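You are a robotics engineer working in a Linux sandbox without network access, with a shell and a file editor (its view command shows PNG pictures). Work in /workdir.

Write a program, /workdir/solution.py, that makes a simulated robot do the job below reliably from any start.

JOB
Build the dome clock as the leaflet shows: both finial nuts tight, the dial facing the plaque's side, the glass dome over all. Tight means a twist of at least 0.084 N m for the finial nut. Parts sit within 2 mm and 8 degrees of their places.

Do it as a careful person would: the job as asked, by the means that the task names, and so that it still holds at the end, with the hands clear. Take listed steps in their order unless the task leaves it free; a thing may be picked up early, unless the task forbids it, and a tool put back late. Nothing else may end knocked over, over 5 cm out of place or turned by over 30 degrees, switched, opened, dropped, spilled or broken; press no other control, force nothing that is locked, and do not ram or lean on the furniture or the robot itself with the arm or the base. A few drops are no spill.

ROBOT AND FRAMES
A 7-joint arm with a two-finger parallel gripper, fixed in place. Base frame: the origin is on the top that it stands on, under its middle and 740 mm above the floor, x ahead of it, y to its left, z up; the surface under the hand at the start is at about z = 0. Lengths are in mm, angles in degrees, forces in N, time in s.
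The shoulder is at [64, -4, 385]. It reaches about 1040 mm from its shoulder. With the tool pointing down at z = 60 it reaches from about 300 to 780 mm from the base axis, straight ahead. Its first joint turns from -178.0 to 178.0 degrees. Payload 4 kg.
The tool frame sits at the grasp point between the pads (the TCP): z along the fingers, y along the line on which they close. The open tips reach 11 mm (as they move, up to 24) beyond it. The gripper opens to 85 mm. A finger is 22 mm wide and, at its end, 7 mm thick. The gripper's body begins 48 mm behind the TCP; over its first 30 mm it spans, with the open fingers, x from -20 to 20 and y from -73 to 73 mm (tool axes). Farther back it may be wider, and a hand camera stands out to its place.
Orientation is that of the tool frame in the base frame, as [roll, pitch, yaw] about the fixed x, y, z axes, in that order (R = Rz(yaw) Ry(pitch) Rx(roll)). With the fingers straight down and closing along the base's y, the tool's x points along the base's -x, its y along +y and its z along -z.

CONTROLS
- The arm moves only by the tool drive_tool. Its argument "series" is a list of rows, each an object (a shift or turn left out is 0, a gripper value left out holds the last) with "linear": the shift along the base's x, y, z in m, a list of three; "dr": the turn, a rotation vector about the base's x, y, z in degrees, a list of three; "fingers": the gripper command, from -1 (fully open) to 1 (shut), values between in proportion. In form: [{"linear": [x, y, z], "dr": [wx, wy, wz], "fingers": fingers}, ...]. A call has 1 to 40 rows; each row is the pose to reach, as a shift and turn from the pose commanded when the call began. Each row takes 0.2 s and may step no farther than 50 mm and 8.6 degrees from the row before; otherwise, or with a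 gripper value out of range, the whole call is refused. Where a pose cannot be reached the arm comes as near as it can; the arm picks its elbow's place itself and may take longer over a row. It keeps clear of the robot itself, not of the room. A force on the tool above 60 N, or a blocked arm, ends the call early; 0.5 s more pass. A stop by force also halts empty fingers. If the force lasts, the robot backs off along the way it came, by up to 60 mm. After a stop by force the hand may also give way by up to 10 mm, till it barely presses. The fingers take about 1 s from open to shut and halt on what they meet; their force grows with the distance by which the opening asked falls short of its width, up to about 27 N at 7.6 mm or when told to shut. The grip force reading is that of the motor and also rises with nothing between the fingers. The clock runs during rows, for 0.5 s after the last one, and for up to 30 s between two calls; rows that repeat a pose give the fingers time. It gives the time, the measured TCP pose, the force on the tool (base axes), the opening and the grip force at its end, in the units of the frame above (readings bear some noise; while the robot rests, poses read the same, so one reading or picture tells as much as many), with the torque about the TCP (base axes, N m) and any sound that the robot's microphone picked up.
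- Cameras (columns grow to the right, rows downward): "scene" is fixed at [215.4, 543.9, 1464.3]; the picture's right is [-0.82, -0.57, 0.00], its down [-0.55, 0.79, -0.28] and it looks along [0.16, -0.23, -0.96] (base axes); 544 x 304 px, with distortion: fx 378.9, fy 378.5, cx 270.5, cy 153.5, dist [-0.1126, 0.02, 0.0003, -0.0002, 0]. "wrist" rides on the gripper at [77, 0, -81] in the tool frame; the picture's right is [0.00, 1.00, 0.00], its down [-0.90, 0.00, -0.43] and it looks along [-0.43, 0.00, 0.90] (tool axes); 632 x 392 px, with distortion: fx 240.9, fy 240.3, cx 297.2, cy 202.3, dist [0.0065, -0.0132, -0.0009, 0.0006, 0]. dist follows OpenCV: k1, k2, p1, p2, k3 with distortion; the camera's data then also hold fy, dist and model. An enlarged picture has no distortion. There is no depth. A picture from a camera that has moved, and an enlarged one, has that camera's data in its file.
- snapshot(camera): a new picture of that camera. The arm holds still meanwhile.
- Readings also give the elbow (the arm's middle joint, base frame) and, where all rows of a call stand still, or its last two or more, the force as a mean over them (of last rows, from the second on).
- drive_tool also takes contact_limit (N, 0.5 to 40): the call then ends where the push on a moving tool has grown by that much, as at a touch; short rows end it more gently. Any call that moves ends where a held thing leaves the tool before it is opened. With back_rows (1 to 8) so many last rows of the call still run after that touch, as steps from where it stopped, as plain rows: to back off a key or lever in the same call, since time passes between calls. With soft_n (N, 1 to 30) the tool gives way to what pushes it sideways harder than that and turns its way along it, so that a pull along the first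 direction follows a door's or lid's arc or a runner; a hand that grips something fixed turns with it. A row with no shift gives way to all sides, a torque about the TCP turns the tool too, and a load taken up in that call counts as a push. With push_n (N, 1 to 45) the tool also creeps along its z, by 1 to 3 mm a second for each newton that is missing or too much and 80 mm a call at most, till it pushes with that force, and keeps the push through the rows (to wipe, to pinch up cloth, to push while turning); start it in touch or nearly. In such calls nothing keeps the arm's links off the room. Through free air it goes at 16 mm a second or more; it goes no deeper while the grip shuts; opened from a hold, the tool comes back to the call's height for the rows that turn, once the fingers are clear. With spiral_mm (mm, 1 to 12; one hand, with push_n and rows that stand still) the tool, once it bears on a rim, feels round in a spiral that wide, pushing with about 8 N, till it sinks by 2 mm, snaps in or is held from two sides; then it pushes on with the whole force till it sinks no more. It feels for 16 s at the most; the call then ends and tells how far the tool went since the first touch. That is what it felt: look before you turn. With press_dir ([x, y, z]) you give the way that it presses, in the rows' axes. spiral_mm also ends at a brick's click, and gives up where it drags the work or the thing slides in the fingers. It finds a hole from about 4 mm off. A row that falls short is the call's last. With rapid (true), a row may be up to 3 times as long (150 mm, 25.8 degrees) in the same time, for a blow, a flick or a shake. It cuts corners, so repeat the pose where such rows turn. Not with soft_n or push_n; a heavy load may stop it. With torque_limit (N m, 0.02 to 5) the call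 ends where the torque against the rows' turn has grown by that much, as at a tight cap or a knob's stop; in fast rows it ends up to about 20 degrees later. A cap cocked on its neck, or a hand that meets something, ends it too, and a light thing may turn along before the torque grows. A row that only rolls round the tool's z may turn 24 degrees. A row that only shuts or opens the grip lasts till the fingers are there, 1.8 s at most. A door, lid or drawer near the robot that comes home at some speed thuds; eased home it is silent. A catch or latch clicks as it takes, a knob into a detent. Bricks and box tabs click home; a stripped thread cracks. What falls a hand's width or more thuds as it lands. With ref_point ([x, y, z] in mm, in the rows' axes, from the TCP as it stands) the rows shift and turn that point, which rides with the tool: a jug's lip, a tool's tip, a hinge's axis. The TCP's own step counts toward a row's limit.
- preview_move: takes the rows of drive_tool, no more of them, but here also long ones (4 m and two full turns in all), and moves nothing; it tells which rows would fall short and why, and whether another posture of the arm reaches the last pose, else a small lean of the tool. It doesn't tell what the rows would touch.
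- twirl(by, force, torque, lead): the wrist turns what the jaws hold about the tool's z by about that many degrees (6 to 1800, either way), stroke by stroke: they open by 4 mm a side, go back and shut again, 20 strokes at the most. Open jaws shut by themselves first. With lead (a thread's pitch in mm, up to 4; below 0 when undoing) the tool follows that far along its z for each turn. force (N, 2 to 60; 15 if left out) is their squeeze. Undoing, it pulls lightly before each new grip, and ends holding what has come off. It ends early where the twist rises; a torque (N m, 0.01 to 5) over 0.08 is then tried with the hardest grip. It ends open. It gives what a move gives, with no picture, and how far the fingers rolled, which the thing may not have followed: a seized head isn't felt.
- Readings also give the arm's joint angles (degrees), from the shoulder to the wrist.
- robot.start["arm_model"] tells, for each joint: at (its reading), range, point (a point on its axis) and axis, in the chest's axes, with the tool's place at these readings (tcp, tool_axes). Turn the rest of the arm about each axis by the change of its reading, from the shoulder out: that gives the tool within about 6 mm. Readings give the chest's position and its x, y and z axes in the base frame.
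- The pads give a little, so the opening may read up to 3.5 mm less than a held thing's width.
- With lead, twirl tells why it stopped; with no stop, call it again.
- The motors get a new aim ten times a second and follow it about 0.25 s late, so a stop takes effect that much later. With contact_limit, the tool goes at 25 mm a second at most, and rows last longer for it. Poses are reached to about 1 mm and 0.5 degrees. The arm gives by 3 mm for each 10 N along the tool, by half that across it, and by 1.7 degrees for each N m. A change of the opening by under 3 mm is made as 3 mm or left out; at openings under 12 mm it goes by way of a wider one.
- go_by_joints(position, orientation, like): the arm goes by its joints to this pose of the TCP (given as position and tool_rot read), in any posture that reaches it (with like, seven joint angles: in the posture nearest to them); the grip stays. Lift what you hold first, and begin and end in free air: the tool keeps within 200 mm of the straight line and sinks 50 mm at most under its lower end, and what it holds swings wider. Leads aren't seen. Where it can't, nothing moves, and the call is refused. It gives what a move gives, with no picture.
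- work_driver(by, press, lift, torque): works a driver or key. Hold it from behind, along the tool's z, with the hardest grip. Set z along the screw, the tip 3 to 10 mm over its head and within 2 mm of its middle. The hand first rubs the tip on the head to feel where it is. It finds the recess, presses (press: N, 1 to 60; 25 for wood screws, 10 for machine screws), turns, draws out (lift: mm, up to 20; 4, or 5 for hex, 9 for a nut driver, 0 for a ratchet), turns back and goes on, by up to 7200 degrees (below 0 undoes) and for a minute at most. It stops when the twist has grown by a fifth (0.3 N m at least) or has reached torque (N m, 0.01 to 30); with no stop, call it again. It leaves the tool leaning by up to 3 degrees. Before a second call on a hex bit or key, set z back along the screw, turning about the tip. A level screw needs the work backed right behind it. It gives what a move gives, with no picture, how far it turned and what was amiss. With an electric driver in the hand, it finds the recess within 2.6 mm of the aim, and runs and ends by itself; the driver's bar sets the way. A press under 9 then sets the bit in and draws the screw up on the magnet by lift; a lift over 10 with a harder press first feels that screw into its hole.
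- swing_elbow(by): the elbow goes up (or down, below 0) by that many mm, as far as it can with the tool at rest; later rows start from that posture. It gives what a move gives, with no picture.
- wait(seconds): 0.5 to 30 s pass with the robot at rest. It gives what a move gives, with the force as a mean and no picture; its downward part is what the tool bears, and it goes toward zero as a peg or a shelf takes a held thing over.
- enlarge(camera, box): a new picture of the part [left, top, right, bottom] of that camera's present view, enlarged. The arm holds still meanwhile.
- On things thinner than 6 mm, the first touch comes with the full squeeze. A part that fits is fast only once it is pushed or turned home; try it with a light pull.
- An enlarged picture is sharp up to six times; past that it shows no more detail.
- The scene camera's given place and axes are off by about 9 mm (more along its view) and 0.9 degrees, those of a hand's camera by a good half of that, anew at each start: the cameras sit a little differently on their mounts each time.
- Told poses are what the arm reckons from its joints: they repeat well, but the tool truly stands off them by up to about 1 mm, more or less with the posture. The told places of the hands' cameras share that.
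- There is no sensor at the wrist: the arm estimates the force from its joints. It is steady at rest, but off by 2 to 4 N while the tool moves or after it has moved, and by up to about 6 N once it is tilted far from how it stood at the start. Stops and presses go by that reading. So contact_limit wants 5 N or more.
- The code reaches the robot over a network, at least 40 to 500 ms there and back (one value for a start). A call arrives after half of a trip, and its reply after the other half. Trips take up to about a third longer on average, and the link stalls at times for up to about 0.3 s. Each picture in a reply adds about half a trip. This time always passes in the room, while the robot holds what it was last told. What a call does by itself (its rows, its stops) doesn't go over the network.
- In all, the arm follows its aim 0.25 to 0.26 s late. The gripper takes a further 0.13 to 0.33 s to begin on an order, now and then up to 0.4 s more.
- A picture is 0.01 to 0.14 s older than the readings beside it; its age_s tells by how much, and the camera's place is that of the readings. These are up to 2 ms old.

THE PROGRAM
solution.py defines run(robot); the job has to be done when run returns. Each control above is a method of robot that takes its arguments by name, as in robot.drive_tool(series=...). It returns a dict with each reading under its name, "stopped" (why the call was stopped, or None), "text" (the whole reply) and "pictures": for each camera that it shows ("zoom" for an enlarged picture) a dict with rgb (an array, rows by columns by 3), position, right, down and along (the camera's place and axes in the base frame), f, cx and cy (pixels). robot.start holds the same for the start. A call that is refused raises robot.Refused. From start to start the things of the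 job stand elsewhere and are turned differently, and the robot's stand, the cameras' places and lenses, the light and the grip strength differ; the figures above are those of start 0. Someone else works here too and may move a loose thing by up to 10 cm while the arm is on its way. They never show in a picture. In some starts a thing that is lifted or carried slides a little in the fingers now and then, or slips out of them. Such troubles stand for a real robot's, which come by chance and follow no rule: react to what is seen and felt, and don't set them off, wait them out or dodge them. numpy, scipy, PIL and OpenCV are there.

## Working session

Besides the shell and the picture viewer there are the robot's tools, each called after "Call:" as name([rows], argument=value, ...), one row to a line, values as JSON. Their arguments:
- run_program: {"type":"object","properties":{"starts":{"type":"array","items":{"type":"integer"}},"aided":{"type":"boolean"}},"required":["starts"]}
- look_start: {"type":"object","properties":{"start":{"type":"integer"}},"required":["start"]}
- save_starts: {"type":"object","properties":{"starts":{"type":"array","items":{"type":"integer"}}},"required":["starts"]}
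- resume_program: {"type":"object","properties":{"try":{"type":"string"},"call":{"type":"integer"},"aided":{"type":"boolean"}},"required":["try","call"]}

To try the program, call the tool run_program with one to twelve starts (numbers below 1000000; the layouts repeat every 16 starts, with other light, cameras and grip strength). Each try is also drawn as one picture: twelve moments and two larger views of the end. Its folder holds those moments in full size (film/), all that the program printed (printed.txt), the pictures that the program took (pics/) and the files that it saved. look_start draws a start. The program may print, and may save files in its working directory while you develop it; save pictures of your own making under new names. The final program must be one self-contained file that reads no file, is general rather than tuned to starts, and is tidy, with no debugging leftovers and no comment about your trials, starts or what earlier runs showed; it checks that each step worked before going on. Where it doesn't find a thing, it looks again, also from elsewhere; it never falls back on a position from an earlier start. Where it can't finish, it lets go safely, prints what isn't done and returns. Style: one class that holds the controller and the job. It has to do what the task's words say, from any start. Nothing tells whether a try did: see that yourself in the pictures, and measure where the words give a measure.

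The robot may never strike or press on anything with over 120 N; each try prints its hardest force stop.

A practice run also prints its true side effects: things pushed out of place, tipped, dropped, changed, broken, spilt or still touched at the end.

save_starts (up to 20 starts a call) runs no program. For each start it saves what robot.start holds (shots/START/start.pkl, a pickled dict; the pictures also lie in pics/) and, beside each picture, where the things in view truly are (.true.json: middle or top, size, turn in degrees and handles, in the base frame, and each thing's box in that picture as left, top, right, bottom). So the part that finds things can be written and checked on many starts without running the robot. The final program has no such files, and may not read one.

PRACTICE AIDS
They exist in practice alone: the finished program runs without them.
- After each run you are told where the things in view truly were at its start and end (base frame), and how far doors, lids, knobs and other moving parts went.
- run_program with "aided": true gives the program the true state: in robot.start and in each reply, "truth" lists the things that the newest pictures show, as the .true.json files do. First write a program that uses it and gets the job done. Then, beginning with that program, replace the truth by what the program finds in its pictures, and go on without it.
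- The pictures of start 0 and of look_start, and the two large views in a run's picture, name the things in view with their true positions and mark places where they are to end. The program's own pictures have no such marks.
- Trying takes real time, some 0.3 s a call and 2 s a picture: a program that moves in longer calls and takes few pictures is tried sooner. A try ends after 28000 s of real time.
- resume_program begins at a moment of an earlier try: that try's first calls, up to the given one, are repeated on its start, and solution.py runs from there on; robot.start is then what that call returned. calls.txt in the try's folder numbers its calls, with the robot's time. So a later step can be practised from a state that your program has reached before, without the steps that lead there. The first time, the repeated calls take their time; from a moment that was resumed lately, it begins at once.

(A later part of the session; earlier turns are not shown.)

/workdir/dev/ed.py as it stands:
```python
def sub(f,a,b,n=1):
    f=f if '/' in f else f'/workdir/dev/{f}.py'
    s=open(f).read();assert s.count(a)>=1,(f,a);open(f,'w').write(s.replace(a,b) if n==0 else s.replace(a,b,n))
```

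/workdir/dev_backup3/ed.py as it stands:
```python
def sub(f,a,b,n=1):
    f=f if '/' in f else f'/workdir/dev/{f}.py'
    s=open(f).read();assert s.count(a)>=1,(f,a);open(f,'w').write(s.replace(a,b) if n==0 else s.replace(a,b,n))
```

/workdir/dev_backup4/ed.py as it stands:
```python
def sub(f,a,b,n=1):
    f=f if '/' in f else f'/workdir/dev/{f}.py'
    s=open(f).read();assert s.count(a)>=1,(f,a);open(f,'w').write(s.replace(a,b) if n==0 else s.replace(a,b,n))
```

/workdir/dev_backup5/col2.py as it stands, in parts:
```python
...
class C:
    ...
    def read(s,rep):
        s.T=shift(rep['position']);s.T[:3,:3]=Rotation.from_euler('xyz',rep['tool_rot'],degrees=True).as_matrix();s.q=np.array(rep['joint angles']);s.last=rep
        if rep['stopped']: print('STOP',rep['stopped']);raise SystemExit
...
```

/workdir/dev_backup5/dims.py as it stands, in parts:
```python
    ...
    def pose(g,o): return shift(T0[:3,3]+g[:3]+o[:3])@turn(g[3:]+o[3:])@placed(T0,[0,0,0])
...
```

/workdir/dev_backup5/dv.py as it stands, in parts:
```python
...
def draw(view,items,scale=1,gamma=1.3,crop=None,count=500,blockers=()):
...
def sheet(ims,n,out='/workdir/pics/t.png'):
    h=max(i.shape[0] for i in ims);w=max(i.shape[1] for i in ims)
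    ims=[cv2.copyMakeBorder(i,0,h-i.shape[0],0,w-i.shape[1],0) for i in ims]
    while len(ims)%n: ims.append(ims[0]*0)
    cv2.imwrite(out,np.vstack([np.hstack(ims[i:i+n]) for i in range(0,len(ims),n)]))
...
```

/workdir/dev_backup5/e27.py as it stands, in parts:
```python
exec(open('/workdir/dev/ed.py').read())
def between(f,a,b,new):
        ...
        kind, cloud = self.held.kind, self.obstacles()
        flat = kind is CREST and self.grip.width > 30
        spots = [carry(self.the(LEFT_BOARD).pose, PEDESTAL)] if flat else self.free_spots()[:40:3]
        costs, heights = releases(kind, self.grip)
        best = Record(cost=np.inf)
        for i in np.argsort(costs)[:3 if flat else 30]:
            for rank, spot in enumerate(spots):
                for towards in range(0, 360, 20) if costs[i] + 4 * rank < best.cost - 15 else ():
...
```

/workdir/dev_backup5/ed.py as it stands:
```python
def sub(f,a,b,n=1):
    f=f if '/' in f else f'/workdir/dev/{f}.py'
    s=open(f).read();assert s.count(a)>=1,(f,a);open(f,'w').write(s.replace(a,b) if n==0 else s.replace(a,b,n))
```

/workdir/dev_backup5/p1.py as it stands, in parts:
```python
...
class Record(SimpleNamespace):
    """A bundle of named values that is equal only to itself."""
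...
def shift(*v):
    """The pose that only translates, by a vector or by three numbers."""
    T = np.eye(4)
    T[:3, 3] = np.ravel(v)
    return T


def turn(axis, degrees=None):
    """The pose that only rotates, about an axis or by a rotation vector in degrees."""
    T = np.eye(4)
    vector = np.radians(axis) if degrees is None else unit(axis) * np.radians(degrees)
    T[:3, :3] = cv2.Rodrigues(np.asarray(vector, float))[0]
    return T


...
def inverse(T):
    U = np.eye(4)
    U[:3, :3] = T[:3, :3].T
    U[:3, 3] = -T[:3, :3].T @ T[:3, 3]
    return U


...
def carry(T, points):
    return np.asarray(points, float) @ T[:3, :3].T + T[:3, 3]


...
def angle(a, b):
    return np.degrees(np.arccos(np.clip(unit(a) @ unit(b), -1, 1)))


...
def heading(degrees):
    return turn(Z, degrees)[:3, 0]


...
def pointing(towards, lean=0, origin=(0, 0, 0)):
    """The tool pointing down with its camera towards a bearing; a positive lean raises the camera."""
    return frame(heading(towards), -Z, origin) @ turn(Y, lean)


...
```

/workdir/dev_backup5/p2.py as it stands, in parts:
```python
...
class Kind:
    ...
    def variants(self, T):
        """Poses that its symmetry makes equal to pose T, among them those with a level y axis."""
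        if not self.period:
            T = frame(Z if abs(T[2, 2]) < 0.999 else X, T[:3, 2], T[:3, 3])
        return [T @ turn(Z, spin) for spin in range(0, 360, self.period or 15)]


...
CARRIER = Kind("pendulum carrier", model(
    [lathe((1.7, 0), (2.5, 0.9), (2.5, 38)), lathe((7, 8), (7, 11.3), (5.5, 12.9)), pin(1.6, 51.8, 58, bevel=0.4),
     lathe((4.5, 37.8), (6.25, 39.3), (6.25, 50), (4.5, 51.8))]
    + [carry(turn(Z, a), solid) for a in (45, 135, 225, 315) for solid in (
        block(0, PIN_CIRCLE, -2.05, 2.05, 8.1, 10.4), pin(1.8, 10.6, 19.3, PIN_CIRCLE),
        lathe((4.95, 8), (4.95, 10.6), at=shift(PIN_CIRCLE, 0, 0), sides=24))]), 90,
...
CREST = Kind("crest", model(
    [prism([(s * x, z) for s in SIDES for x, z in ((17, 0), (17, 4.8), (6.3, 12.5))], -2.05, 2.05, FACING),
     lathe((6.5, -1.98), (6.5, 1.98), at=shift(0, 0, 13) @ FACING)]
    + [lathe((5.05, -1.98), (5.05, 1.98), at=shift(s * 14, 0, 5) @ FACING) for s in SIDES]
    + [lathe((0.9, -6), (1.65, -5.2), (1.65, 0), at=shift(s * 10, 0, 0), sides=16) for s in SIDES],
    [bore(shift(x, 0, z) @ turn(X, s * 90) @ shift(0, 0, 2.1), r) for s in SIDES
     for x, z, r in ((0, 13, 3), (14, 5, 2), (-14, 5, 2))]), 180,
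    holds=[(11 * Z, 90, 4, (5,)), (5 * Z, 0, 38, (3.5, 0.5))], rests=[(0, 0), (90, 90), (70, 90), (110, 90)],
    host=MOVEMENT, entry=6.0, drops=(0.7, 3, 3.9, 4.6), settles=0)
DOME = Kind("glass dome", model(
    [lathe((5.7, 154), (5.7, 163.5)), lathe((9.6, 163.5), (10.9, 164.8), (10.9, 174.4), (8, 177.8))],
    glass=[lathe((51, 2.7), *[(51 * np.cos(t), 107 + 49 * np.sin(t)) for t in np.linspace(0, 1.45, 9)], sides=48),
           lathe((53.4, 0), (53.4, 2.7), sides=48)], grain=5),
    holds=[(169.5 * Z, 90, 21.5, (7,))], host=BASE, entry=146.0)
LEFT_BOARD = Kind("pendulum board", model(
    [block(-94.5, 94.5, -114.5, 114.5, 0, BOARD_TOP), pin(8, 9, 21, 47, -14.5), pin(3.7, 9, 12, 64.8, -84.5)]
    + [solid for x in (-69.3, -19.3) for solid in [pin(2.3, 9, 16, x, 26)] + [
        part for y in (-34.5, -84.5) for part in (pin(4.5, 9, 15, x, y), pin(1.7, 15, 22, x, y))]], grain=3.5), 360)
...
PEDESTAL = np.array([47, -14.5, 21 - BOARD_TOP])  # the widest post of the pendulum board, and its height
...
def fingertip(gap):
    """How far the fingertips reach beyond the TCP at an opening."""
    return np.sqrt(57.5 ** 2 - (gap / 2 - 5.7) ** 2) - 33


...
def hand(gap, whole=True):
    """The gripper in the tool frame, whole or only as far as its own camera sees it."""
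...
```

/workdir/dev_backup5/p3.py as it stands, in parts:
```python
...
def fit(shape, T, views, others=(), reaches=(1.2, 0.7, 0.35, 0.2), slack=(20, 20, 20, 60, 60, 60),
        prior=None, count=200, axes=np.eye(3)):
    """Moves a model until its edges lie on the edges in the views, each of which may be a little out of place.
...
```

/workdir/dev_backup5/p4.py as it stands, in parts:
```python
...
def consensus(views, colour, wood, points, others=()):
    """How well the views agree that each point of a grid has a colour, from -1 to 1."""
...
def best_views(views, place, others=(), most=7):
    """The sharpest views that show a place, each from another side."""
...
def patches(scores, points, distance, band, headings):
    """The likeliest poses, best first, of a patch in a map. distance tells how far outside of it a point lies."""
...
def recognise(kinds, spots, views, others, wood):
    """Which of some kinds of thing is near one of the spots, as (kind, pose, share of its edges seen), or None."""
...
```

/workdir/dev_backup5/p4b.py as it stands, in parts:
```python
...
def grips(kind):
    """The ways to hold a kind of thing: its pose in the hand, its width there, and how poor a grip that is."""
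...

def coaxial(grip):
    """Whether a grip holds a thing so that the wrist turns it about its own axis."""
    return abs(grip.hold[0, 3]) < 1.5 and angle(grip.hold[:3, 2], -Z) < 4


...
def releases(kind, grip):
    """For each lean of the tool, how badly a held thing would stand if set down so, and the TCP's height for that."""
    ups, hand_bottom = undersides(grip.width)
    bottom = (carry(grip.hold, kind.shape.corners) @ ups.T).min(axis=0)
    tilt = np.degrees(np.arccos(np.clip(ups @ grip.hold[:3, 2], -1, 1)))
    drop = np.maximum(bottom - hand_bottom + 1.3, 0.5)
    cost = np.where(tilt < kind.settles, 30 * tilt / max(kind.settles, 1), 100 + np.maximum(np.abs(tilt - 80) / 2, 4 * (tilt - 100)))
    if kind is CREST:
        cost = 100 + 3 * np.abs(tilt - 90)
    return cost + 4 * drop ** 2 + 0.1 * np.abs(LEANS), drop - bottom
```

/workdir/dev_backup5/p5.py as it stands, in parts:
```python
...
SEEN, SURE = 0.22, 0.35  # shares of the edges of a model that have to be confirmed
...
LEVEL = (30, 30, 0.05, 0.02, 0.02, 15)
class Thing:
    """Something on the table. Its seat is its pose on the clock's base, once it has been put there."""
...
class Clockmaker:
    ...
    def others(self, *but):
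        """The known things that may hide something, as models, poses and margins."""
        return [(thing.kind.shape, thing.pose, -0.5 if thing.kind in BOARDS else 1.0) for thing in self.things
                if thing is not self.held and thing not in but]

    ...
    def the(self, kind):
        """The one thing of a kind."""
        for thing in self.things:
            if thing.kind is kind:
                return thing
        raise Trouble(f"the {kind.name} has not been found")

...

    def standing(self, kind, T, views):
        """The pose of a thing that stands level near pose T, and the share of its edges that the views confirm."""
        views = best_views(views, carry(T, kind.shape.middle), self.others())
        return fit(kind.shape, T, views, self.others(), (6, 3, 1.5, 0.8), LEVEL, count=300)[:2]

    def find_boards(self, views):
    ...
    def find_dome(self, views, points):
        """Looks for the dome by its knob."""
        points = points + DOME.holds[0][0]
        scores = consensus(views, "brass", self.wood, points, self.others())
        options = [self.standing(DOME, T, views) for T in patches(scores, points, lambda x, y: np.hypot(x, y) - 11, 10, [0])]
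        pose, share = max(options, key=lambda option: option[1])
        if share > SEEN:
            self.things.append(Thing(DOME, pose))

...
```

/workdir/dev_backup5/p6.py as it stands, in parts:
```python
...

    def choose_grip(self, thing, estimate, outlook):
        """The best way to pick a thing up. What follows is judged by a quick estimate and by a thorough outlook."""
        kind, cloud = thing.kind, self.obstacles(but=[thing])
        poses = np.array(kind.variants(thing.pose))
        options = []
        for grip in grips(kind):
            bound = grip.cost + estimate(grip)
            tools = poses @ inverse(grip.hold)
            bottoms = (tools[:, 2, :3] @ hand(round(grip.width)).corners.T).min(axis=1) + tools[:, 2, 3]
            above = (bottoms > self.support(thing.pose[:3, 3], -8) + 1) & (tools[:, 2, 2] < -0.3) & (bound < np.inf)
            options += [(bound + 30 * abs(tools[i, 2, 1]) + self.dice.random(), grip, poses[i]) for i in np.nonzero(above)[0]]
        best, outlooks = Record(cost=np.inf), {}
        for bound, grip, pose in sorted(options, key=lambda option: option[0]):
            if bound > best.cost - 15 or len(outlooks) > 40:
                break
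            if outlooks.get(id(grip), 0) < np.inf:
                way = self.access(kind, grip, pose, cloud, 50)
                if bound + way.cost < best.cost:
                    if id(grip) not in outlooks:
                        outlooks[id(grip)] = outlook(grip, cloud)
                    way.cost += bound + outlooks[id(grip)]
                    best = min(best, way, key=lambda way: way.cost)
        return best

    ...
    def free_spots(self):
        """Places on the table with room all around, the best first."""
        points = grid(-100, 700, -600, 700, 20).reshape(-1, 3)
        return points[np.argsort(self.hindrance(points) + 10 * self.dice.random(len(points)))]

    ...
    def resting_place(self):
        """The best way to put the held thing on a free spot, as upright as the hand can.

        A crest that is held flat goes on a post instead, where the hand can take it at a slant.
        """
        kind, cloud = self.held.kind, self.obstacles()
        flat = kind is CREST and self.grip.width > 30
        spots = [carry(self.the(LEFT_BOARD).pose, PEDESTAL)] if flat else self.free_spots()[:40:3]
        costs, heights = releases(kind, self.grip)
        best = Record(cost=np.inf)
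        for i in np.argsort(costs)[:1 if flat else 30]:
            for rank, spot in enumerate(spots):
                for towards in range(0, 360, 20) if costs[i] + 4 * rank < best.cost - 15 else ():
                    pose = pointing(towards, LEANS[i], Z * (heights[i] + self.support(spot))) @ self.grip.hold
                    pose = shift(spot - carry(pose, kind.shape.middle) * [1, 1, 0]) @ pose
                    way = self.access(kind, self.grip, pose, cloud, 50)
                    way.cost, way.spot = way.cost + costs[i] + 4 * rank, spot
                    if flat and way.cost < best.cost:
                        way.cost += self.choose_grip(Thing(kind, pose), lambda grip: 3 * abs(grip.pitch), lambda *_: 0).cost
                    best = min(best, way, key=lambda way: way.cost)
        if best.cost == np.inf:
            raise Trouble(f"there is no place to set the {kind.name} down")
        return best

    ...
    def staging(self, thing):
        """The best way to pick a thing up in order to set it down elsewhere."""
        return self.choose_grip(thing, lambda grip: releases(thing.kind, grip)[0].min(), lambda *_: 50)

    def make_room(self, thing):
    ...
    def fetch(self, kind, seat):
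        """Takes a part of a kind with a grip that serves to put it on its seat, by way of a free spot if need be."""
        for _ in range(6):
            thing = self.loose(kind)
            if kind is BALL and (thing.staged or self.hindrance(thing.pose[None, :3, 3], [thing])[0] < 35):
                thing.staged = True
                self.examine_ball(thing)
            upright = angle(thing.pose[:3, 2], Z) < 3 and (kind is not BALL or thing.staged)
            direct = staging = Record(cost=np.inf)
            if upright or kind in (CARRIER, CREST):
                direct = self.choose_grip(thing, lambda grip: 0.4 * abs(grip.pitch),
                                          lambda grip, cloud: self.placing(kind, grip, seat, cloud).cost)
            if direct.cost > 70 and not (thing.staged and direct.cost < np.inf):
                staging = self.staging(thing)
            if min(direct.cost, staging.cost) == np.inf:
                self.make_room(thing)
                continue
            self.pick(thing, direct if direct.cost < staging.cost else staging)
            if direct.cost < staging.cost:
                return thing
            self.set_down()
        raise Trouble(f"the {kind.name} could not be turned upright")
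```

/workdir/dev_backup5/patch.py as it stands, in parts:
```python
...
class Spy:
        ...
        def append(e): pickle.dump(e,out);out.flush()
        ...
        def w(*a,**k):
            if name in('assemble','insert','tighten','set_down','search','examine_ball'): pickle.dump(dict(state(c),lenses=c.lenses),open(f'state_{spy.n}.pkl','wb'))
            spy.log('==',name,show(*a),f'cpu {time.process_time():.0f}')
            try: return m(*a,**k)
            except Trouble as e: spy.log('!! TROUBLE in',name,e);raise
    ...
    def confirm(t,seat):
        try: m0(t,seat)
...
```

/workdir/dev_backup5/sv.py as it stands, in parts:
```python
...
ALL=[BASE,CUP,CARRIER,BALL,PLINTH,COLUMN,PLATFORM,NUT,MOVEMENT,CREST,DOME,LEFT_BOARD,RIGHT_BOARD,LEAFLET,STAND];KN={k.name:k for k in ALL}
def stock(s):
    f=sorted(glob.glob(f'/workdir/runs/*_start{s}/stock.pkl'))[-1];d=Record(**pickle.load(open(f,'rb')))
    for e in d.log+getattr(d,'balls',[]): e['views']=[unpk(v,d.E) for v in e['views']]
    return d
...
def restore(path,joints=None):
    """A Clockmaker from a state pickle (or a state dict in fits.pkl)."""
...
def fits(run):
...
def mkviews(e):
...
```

```bash
cd /workdir && dev/lg 028_start132 378 387 . 170; echo; dev/lg 028_start135 544 553 . 170; echo; dev/lg 028_start135 629 638 . 170; echo; dev/lg 028_start141 548 559 . 170; echo; dev/lg 028_start132 420 430 . 170
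```

```text
[378] . drive 3 [393 26 59] [179 -0 45] F [-0 -0 0] g 35 q [4 45 0 128 -1 6 42]
[379] fit refit platform [376 379] d [ 0.13 -0 -0.18] w [ 0.01 0. -0.04] share 0.71 len 196
[380] . drive 5 L7} [394 25 50] [179 -0 45] F [0 -0 -0] g 35 q [4 47 0 128 -1 5 42]
[381] . drive 8 L7} [394 25 34] [179 -0 45] F [0 1 -1] g 35 q [4 50 0 128 -1 2 42]
[382] . drive 5 [394 25 32] [179 -0 45] F [-0 1 -1] g 35 q [4 50 0 128 -1 2 42]
[383] . drive 1 [395 25 33] [179 -0 45] F [-0 1 0] g 25 q [4 50 0 128 -1 2 42]
[384] . drive 8 [394 26 53] [179 -0 45] F [-0 0 -1] g 25 q [4 46 0 128 -1 5 42]
[385] fit settle platform [385] d [0.01 1.24 0.32] w [-0.04 -0.12 -0.09] share 0.68 len 162
[385] DROPTEST fetched platform [([389 21 35] 0)]
[386] . drive 4 [394 26 79] [179 -0 45] F [-1 0 -2] g 0 q [4 42 0 128 -1 10 42] STOP row 4: the held thing left the tool
[386] DROPTEST mishap the platform slipped out of the fingers
[386] == recover cpu 60
[386] == search cpu 60
[387] . drive 1 [394 26 79] [179 -0 45] F [-1 0 -2] g 85 q [4 42 0 128 -1 10 42]

[545] . drive 4 [350 95 77] [-178 11 45] F [-1 -0 1] g 34 q [20 44 -2 122 11 25 13]
[546] . drive 3 [349 95 62] [-178 12 45] F [-1 0 0] g 34 q [21 47 -1 122 12 23 12]
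[547] fit refit platform [544 547] d [ 0.75 -0.07 0.23] w [ 1.07 0.98 -0.45] share 0.63 len 189
[548] . drive 4 L7} [351 94 53] [-177 12 45] F [-1 -0 0] g 34 q [19 48 -2 121 11 23 14]
[549] . drive 8 L7} [351 94 37] [-177 12 45] F [-1 -0 0] g 34 q [19 51 -2 121 12 21 13]
[550] . drive 1 [351 95 38] [-177 12 45] F [-1 0 3] g 24 q [19 51 -2 121 12 21 13]
[551] . drive 8 [350 94 59] [-177 12 45] F [-2 0 -1] g 4 q [19 47 -2 121 11 24 14]
[552] fit settle platform [552] d [-0.13 0.62 0.01] w [-0.03 -0.19 0.15] share 0.14 len 23
[552] !! TROUBLE in pick the platform is not seen in the fingers
[552] DROPTEST mishap the platform is not seen in the fingers
[552] == recover cpu 88
[552] == set_down cpu 88
[553] . drive 7 [350 94 160] [-177 12 45] F [-1 0 -1] g 4 q [17 32 -4 120 8 40 17]

[629] fit refit platform [626 629] d [-0.19 -0.08 0.17] w [-0.01 -0.01 -0.01] share 0.60 len 175
[630] . drive 4 L7} [401 18 49] [179 0 -63] F [-2 -0 0] g 35 q [3 47 0 127 -1 6 -66]
[631] . drive 8 L7} [401 17 34] [179 0 -63] F [-2 0 0] g 35 q [3 50 0 126 -1 4 -66]
[632] . drive 5 [401 17 32] [179 0 -63] F [-1 1 0] g 35 q [3 50 0 126 -1 4 -65]
[633] . drive 1 [401 17 33] [179 0 -63] F [-2 0 2] g 25 q [3 50 0 126 -1 4 -65]
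[634] . drive 8 [400 17 53] [179 0 -63] F [-1 0 -1] g 25 q [3 46 0 127 -1 7 -65]
[635] fit settle platform [635] d [-0.35 -0.19 0.22] w [ 0.04 -0.19 0 ] share 0.53 len 132
[635] DROPTEST fetched platform [([401 18 36] 0)]
[635] == set_down cpu 98
[636] . drive 4 [401 18 79] [179 0 -63] F [-2 -0 -1] g 25 q [3 42 0 127 -2 11 -65]
[637] . go_by 0 [388 -134 73] [179 0 -121] F [-2 -0 -1] g 0 q [-22 44 1 124 -5 13 -95] STOP the held thing left the tool
[637] !! TROUBLE in set_down the platform slipped out of the fingers
[637] DROPTEST mishap the platform slipped out of the fingers
[637] == recover cpu 99
[638] NEWPOS clock platform [ 380. -125. 6.] tilt 0 nearest old 144 tool [ 388. -134. 73.]
[638] . drive 4 [388 -133 104] [179 0 -121] F [-2 -0 -0] g 0 q [-21 39 2 124 -5 18 -94]
[638] == search cpu 99

[548] . drive 4 [540 79 67] [178 0 -20] F [0 -0 1] g 35 q [10 52 1 97 1 32 -32]
[549] . drive 3 [541 79 52] [178 0 -20] F [-0 0 0] g 35 q [10 54 1 97 1 30 -32]
[550] fit refit platform [547 550] d [-0.05 -0.56 -0.26] w [ 2 -1.04 0.04] share 0.64 len 193
[551] . drive 5 L7} [540 78 41] [-179 0 -20] F [-0 -1 0] g 35 q [8 54 -1 99 1 27 -30]
[552] . drive 7 L7} [540 78 26] [-179 0 -20] F [0 -1 0] g 35 q [8 56 -1 98 1 25 -30]
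[553] . drive 6 [541 78 23] [-179 0 -20] F [1 -1 1] g 35 q [8 56 -1 98 1 25 -30]
[554] . drive 1 [540 76 24] [-179 0 -20] F [0 -3 3] g 25 q [8 56 -1 98 1 25 -30]
[555] . drive 8 [540 78 45] [-179 0 -20] F [0 -1 0] g 25 q [8 54 -1 99 1 27 -30]
[556] fit settle platform [556] d [-0.07 1.76 -0. ] w [-0.12 0.42 0.11] share 0.66 len 176
[556] DROPTEST fetched platform [([540 79 27] 0)]
[556] == set_down cpu 92
[557] . drive 6 [540 78 145] [-179 0 -20] F [0 -0 -0] g 25 q [8 42 -1 98 0 39 -30]
[558] . go_by 0 [421 268 142] [179 0 -35] F [0 -2 1] g 0 q [36 40 -1 105 1 36 -73] STOP the held thing left the tool
[558] !! TROUBLE in set_down the platform slipped out of the fingers
[558] DROPTEST mishap the platform slipped out of the fingers
[558] == recover cpu 93
[558] == search cpu 93
[559] NEWPOS clock platform [429. 285. 5.] tilt 148 nearest old 193 tool [421. 268. 143.]
[559] . drive 1 [421 267 142] [179 0 -35] F [-0 -1 1] g 85 q [36 40 -1 105 1 36 -73]

[421] . drive 4 [394 25 75] [179 0 -134] F [0 0 -0] g 35 q [4 42 0 128 -4 10 -134]
[422] . drive 3 [394 26 60] [179 0 -134] F [-1 0 0] g 35 q [4 45 0 128 -5 7 -134]
[423] fit refit platform [420 423] d [-0.51 0.05 0.06] w [-0.01 -0. -0.04] share 0.73 len 221
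[424] . drive 4 L7} [394 26 50] [179 0 -134] F [-2 -0 -0] g 35 q [4 47 0 128 -5 6 -134]
[425] . drive 8 L7} [394 26 35] [179 0 -134] F [-1 2 0] g 35 q [4 49 0 128 -5 3 -134]
[426] . drive 6 [394 26 32] [179 0 -134] F [-0 2 0] g 35 q [4 50 0 128 -5 3 -134]
[427] . drive 1 [394 26 33] [179 0 -134] F [0 2 1] g 25 q [4 50 0 128 -5 3 -134]
[428] . drive 8 [394 26 54] [179 0 -134] F [-1 0 -1] g 25 q [4 46 0 128 -6 6 -133]
[429] fit settle platform [429] d [0.34 0.14 0.11] w [0.02 0.23 0.01] share 0.72 len 183
[429] DROPTEST fetched platform [([388 22 36] 0)]
[430] . drive 3 [394 26 79] [179 0 -134] F [-1 -1 -1] g 25 q [5 42 1 128 -6 10 -133]
```

```bash
cd /workdir && cat > dev/e33.py <<'E'
exec(open('/workdir/dev/ed.py').read())
sub('p4b','''def coaxial(grip):''','''def rough_grips(thing):
    """Further ways to hold a thing just as it lies, with level jaws that meet it on opposite sides."""
    cloud, ways = carry(thing.pose, thing.kind.shape.cloud), []
    middle = cloud.mean(axis=0)
    for towards, lean, offset, height in product(range(0, 360, 10), range(-20, 61, 20), range(-28, 29, 7), (0, 4, 9, 18, 30)):
        height += cloud[:, 2].min() + 1.4 + 11 * np.sin(np.radians(abs(lean))) - middle[2]
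        tips = pointing(towards, lean, middle + offset * heading(towards) + height * Z)
        points = carry(inverse(tips), cloud)
        points = points[(np.abs(points[:, 0]) < 11.5) & (points[:, 2] < 0.5)]
        firm = points[(np.abs(points[:, 0]) < 9.5) & (points[:, 2] < -1.8)]
        if len(firm):
            low, high = points[:, 1].min(), points[:, 1].max()
            sides = [firm[np.abs(firm[:, 1] - side) < 0.6] for side in (low, high)]
            width = round(high - low)
            if 3 < width < 70 and all(map(len, sides)):
                askew = cdist(sides[0][:, ::2], sides[1][:, ::2]).min() / width
                point = carry(tips, (sides[0].mean(axis=0) + sides[1].mean(axis=0)) / 2)
                tool = tips @ shift(0, (low + high) / 2, -fingertip(width))
                cost = 80 * askew + 1.5 * np.linalg.norm((point - middle)[:2]) + 60 / -firm[:, 2].min() + 0.1 * abs(lean)
                ways += [Record(hold=inverse(tool) @ thing.pose, point=carry(inverse(thing.pose), point), width=width,
                                pitch=lean, cost=cost)] * int(askew < 0.65)
    return ways


def coaxial(grip):''')
sub('p6','''    def choose_grip(self, thing, estimate, outlook):''','''    def choose_grip(self, thing, estimate, outlook, rough=False):''')
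sub('p6','''        poses = np.array(kind.variants(thing.pose))
        options = []
        for grip in grips(kind):''','''        poses = np.array([thing.pose] if rough else kind.variants(thing.pose))
        options = []
        for grip in rough_grips(thing) if rough else grips(kind):''')
sub('p6','''        return self.choose_grip(thing, lambda grip: releases(thing.kind, grip)[0].min(), lambda *_: 50)
''','''        for rough in (False, True):
            way = self.choose_grip(thing, lambda grip: releases(thing.kind, grip)[0].min(), lambda *_: 50, rough)
            if way.cost < np.inf:
                break
        return way
''')
E
python3 dev/e33.py; cat > dev/t51.py <<'E'
exec(open('/workdir/dev/sv.py').read())
CASES=[(132,540),(137,562),(137,367),(142,362),(141,585),(141,780),(142,528),(137,686),(132,704)]
if len(sys.argv)>1: CASES=[CASES[int(a)] for a in sys.argv[1:]]
ims=[]
for s,n in CASES:
    e=[e for e in fits(f'028_start{s}') if e['who']=='recognise' and e['n']<=n and e['kind']][-1]
    c=restore(e['state']);t=Thing(KN[e['kind']],e['pose']);c.things.append(t);t0=time.time()
    R=rough_grips(t);t1=time.time();w=c.staging(t)
    print(s,n,e['kind'],f'tilt {angle(t.pose[:3,2],Z):.0f}',len(R),f'{t1-t0:.1f}s {time.time()-t1:.1f}s cost {w.cost:.0f}',end=' ')
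    if w.cost<np.inf:
        print('width',w.grip.width,'pitch',w.grip.pitch,f'gcost {w.grip.cost:.0f}','gap',w.gap,'point',w.grip.point,end=' ')
        c.held,c.grip=t,w.grip
        try: r=c.resting_place();print(f'-> tilt {angle(r.pose[:3,2],Z):.0f} lean {np.degrees(np.arcsin(r.tool[2,0])):.0f} c {r.cost:.0f}',r.spot)
        except Trouble as x: print(x)
    else: print()
    v=mkviews(e)[0];items=[(t.kind.shape,e['pose'])]+([(hand(round(w.gap),False),w.tool)] if w.cost<np.inf else [])
    im=draw(v,items,1,count=900);ims.append(cv2.resize(im,(480,int(480*im.shape[0]/im.shape[1]))))
sheet(ims,3)
E
python3 dev/t51.py
```

```text
Traceback (most recent call last):
  File "/workdir/dev/t51.py", line 7, in <module>
    c=restore(e['state']);t=Thing(KN[e['kind']],e['pose']);c.things.append(t);t0=time.time()
  File "<string>", line 44, in restore
KeyError: 'x'
```

```bash
cd /workdir && sed -i "s/^def stock(s):/KN['x']=COLUMN\ndef stock(s):/" dev/sv.py && python3 dev/t51.py
```

```text
132 540 movement tilt 90 2145 1.3s 5.6s cost 88 width 30 pitch -20 gcost 19 gap 39 point [-14.89  -2.22  31.25] -> tilt 3 lean 68 c 23 [280. 280.   0.]
137 562 movement tilt 90 2230 1.3s 5.3s cost 123 width 31 pitch 40 gcost 30 gap 40 point [-14.26  -2.28  30.85] -> tilt 11 lean -40 c 35 [300. 440.   0.]
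137 367 platform tilt 34 296 0.9s 1.9s cost 102 width 28 pitch 40 gcost 24 gap 37 point [ 0.11 -0.33 10.13] -> tilt 6 lean 68 c 20 [380. 520.   0.]
142 362 platform tilt 0 381 0.9s 1.4s cost 70 width 28 pitch 0 gcost 15 gap 37 point [ 0.02 -0.19  9.56] -> tilt 0 lean -0 c 3 [ 300. -340.    0.]
141 585 platform tilt 150 87 0.9s 1.4s cost 281 width 25 pitch 0 gcost 64 gap 31 point [-20.32  -0.36   2.1 ] -> tilt 106 lean 68 c 143 [100. 380.   0.]
141 780 crest tilt 90 90 0.8s 1.4s cost 189 width 28 pitch 0 gcost 33 gap 37 point [-6.48  1.99  9.39] -> tilt 90 lean 0 c 103 [540.  80.   0.]
142 528 crest tilt 103 540 0.9s 2.4s cost 193 width 28 pitch 20 gcost 17 gap 37 point [-4.08  0.92  6.56] -> tilt 90 lean 52 c 112 [460. 360.   0.]
137 686 crest tilt 145 523 0.9s 3.6s cost 255 width 24 pitch 0 gcost 55 gap 30 point [5.91 0.01 7.34] -> tilt 91 lean 62 c 121 [300. 440.   0.]
132 704 crest tilt 129 530 0.9s 1.3s cost 179 width 37 pitch 0 gcost 22 gap 46 point [0.17 0.   4.37] -> tilt 90 lean 40 c 296 [609.53 198.78  12.02]
```

View /workdir/pics/t.png

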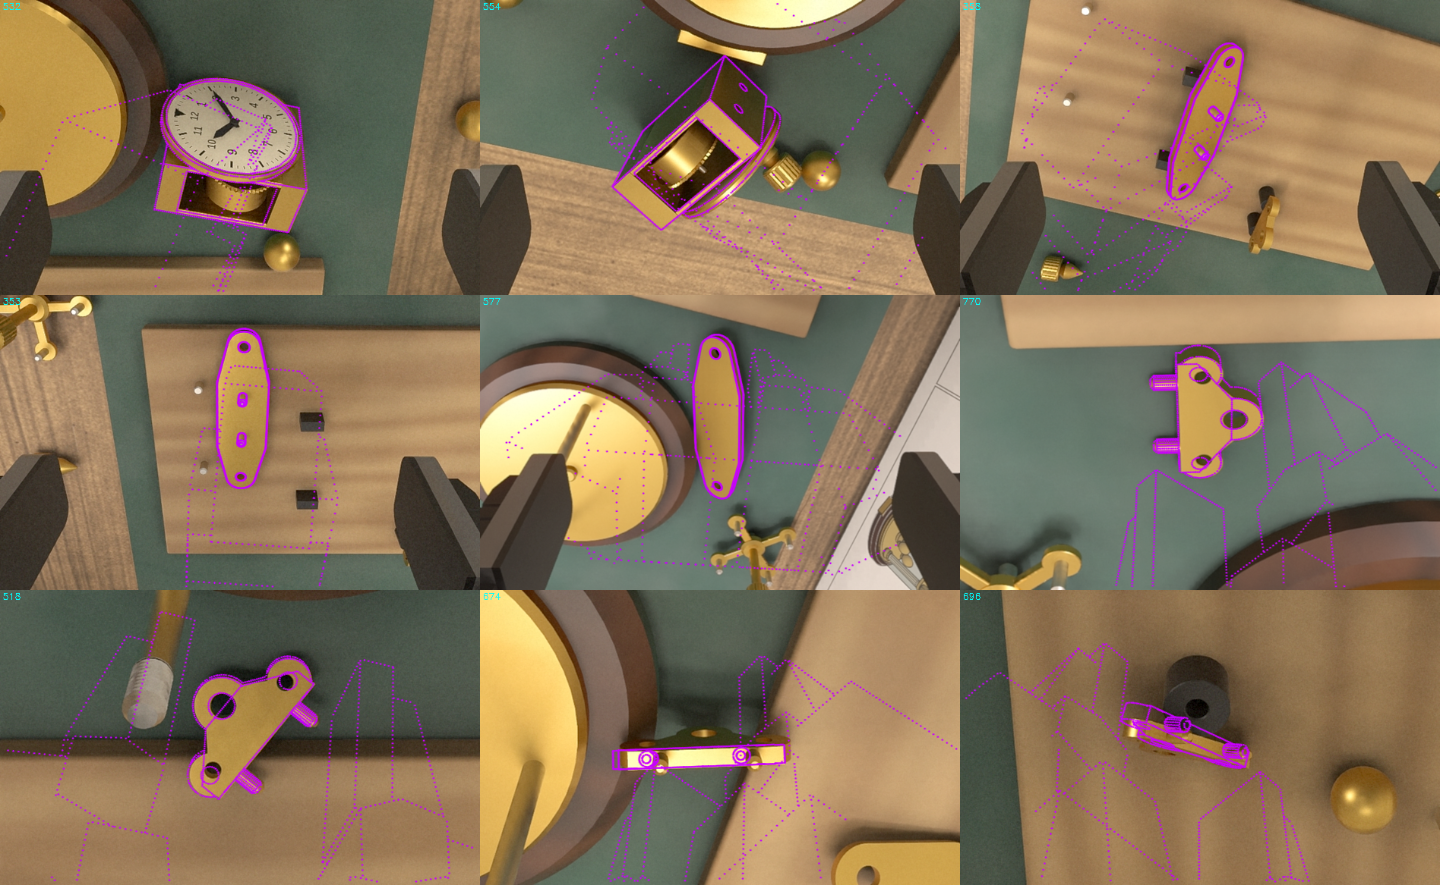

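```bash
cd /workdir && cat > dev/e34.py <<'E'
exec(open('/workdir/dev/ed.py').read())
sub('p2','''rests=[(0, 0), (90, 90), (70, 90), (110, 90)],''','''
    rests=[(90, 90), (70, 90), (110, 90), (125, 0), (145, 0), (165, 0)],''')
sub('p2','(3.5, 0.5))], \n','(3.5, 0.5))],\n')
sub('p4b','''        cost = 100 + 3 * np.abs(tilt - 90)
''','''        cost = 100 + 3 * np.abs(tilt - 90) + np.degrees(np.arccos(np.abs(ups @ grip.hold[:3, 1]).clip(0, 1)))
''')
sub('p6','''        flat = kind is CREST and self.grip.width > 30
        spots = [carry(self.the(LEFT_BOARD).pose, PEDESTAL)] if flat else self.free_spots()[:40:3]
        costs, heights = releases(kind, self.grip)
''','''        costs, heights = releases(kind, self.grip)
        flat = kind is CREST and costs.min() < 130
        spots = [carry(self.the(LEFT_BOARD).pose, PEDESTAL)] if flat else self.free_spots()[:40:3]
''')
sub('p6','np.argsort(costs)[:1 if flat else 30]','np.argsort(costs)[:2 if flat else 30]')
E
python3 dev/e34.py; cat > dev/t52.py <<'E'
exec(open('/workdir/dev/sv.py').read())
ims=[]
for s in (130,132,135,137,141,142):
  k=0
  for e in fits(f'028_start{s}'):
    if e['who']!='recognise' or 'crest' not in e['kinds']: continue
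    tr=[t for t in e['truth'] if t['name']=='dial crest' and np.linalg.norm((t['centre']-e['spots'][0])[:2])<30]
    if not tr or k>3: continue
    k+=1
    c=restore(e['state']);V=mkviews(e);t0=time.time();r=recognise([CREST],e['spots'],V,c.others(),c.wood)
    print(s,e['n'],tr[0]['centre'],tr[0]['tilt'],r and f"{carry(r.pose,r.kind.shape.middle)} tilt {angle(r.pose[:3,2],Z):.0f} share {r.share:.2f}",f'{time.time()-t0:.0f}s')
    if r: im=draw(V[0],[(r.kind.shape,r.pose)],1,count=300);ims.append(cv2.resize(im,(400,int(400*im.shape[0]/im.shape[1]))))
sheet(ims,4)
E
python3 dev/t52.py
```

```text
130 714 [313.0, 287.0, 12.0] 144 [313.15 287.57  12.15] tilt 144 share 0.60 0s
130 755 [110.0, 436.0, 12.0] 145 [109.87 436.53  12.2 ] tilt 145 share 0.57 0s
132 617 [373.0, -80.0, 11.0] 90 [373.15 -80.71  11.57] tilt 90 share 0.55 0s
132 651 [608.0, 199.0, 23.0] 90 [608.98 198.52  23.44] tilt 90 share 0.54 2s
132 704 [614.0, 187.0, 19.0] 127 [613.95 187.85  17.57] tilt 129 share 0.33 1s
135 867 [361.0, 55.0, 21.0] 145 [360.89  54.43  20.97] tilt 145 share 0.45 1s
135 902 [361.0, 55.0, 21.0] 145 [361.04  54.33  20.95] tilt 145 share 0.45 1s
135 992 [361.0, 55.0, 21.0] 145 [360.98  54.38  20.92] tilt 145 share 0.43 1s
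135 1069 [361.0, 55.0, 21.0] 145 [360.85  54.35  20.98] tilt 145 share 0.42 1s
137 686 [419.0, 133.0, 15.0] 161 [418.88 132.48  15.41] tilt 160 share 0.61 1s
141 780 [564.0, 271.0, 2.0] 90 [563.73 270.15   3.39] tilt 90 share 0.51 2s
142 528 [494.0, 35.0, 7.0] 104 [493.74  35.49   7.85] tilt 103 share 0.51 2s
```

```bash
cd /workdir && cat > dev/e35.py <<'E'
exec(open('/workdir/dev/ed.py').read())
# dome askew
sub('p5','''    def standing(self, kind, T, views):
        """The pose of a thing that stands level near pose T, and the share of its edges that the views confirm."""
        views = best_views(views, carry(T, kind.shape.middle), self.others())
        return fit(kind.shape, T, views, self.others(), (6, 3, 1.5, 0.8), LEVEL, count=300)[:2]
''','''    def standing(self, kind, T, views, slack=LEVEL):
        """The pose of a thing that stands near pose T, and the share of its edges that the views confirm."""
        views = best_views(views, carry(T, kind.shape.middle), self.others())
        return fit(kind.shape, T, views, self.others(), (6, 3, 1.5, 0.8), slack, count=300)[:2]
''')
sub('p5','''        """Looks for the dome by its knob."""
        points = points + DOME.holds[0][0]
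        scores = consensus(views, "brass", self.wood, points, self.others())
        options = [self.standing(DOME, T, views) for T in patches(scores, points, lambda x, y: np.hypot(x, y) - 11, 10, [0])]
        pose, share = max(options, key=lambda option: option[1])
        if share > SEEN:
''','''        """Looks for the dome by its knob. It stands level, or askew with its rim on something low."""
        knob = DOME.holds[0][0]
        scores = consensus(views, "brass", self.wood, points + knob, self.others())
        guesses = patches(scores, points, lambda x, y: np.hypot(x, y) - 11, 10, [0])
        pose, share = max((self.standing(DOME, T, views) for T in guesses), key=lambda option: option[1])
        for lean, rise in product([0 * X] + [7 * heading(degrees) for degrees in range(0, 360, 45)], (5, 12)):
            T = shift(knob + rise * Z) @ guesses[0] @ turn(lean) @ shift(-knob)
            askew, support = self.standing(DOME, T, views, (30, 30, 10, 5, 5, 0.1))
            if support > share + 0.04 * (pose[2, 2] > 0.9998):
                pose, share = askew, support
        if share > SEEN:
''')
sub('p6','kind in (CARRIER, CREST):','kind in (CARRIER, CREST, DOME):')
E
python3 dev/e35.py; ls runs/028_start130/pics | sed -n '200,204p'; dev/lg 028_start130 845 921 '==|DROP' 150; dev/lg 028_start135 1540 1627 '==|DROP' 150;  dev/lg 028_start141 950 1036 '==|DROP' 150;  dev/lg 028_start142 600 696 '==|DROP' 150; dev/lg 028_start132 900 1030 '==|DROP|refit' 150;  dev/lg 028_start137 800 940 '==|DROP|refit' 150
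```

```text
108_zoom.png
1090_zoom.json
1090_zoom.png
1091_zoom.json
1091_zoom.png
[847] DROPTEST fetched glass dome [([327 -8 111] 0)]
[849] DROPTEST drop glass dome [334 141.37 79.14]
[850] == search cpu 118
[865] == survey cpu 120
[920] DROPTEST searched [] glass dome [([340 140 103] 6)]
[920] == search cpu 123
[920] == survey cpu 123
[1541] DROPTEST drop glass dome [252.76 -46.64 60.81]
[1542] == search cpu 183
[1575] == survey cpu 185
[1626] DROPTEST searched [] glass dome [([257 -46 95] 8)]
[1626] == search cpu 188
[1626] == survey cpu 189
[963] DROPTEST fetched glass dome [([824 207 110] 0)]
[965] DROPTEST drop glass dome [646.84 203.01 77.01]
[966] == search cpu 143
[981] == survey cpu 144
[1035] DROPTEST searched [] glass dome [([641 210 103] 6)]
[1035] == search cpu 147
[1035] == survey cpu 147
[609] DROPTEST RESULT carrier True
[609] == pick glass dome [ 249.41 -134.49 0.01] tilt 0 c20 pitch-5 hold[-14.77 0. 186.13] gap30 lean5/0 cpu 97
[624] DROPTEST fetched glass dome [([251 -134 111] 0)]
[626] DROPTEST drop glass dome [346.82 -74.04 52.78]
[627] == search cpu 98
[640] == survey cpu 100
[695] DROPTEST searched [] glass dome [([349 -77 96] 8)]
[695] == search cpu 103
[695] == survey cpu 103
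[946] DROPTEST searched [(array([381. -74. 0.]) 0)] glass dome [([380 -74 98] 0)]
[946] == pick glass dome [381.11 -74.09 0.01] tilt 0 c7 pitch0 hold[ -0. 0. 186.78] gap30 lean0/-0 cpu 252
[957] fit refit glass dome [954 957] d [-0.27 0.07 0.08] w [-0.01 -0. 0. ] share 0.21 len 95
[957] DROPTEST mishap the glass dome is no longer where it was
[957] == recover cpu 252
[957] == search cpu 252
[972] == survey cpu 253
[1026] DROPTEST searched [(array([381. -74. 0.]) 0)] glass dome [([380 -74 98] 0)]
[1026] == pick glass dome [381.15 -73.89 0. ] tilt 0 c5 pitch0 hold[ -0. 0. 186.78] gap30 lean-0/0 cpu 255
[852] DROPTEST searched [(array([378. 12. 0.]) 0)] glass dome [([377 13 98] 0)]
[852] == pick glass dome [377.93 11.61 0. ] tilt 0 c7 pitch0 hold[ -0. 0. 186.78] gap30 lean0/0 cpu 308
[863] fit refit glass dome [860 863] d [-0.85 0.38 -0.07] w [ 0.04 0. -0. ] share 0.24 len 115
[868] DROPTEST fetched glass dome [([377 12 118] 0)]
[868] == set_down cpu 309
[869] DROPTEST mishap the glass dome slipped out of the fingers
[869] == recover cpu 310
[869] == search cpu 310
[884] == survey cpu 311
[937] DROPTEST searched [(array([373. 10. 0.]) 0)] glass dome [([373 12 98] 0)]
[937] == pick glass dome [372.78 10.44 0.01] tilt 0 c8 pitch0 hold[ -0. 0. 186.78] gap30 lean0/-0 cpu 313
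```

```bash
cd /workdir && grep -h 'fit \(refit\|settle\) glass dome' runs/02[678]*/log.txt | sed 's/.*fit \([a-z]*\) glass dome \[\([^]]*\)\].*share \([0-9.]*\) len \([0-9]*\)/\1 \2 \3/' | awk '{k=$1 (NF-2); a[k]=a[k] " " $NF} END{for(k in a) print k, a[k]}'; cat > dev/t53.py <<'E'
exec(open('/workdir/dev/sv.py').read())
ims=[]
for s,n in((132,957),(137,863),(130,840)):
    e=[e for e in fits(f'028_start{s}') if e['who']=='refit' and e['kind']=='glass dome' and e['n']<=n+5][-1]
    for v in mkviews(e): ims.append(draw(v,[(DOME.shape,e['pose'])],1,count=200))
sheet([cv2.resize(i,(640,400)) for i in ims],2)
E
python3 dev/t53.py
```

```text
settle1  0.55 0.67 0.62 0.58 0.61 0.54 0.56 0.63 0.55 0.57 0.57 0.56 0.58 0.51 0.48 0.46 0.52 0.54 0.61 0.59 0.59 0.53 0.56 0.59 0.52 0.52 0.50 0.51 0.55 0.51 0.50 0.53 0.53 0.37 0.41 0.40 0.31 0.37 0.23 0.35 0.45 0.49 0.53 0.53 0.52 0.53 0.55 0.54 0.53 0.60 0.60 0.63 0.55 0.24 0.54 0.61 0.28 0.24 0.47 0.59
refit1  0.53 0.51 0.44 0.53 0.50 0.47 0.37 0.52 0.52
refit2  0.58 0.64 0.62 0.62 0.56 0.50 0.62 0.58 0.57 0.45 0.51 0.49 0.53 0.59 0.57 0.21 0.23 0.56 0.62 0.24 0.27 0.53 0.57
```

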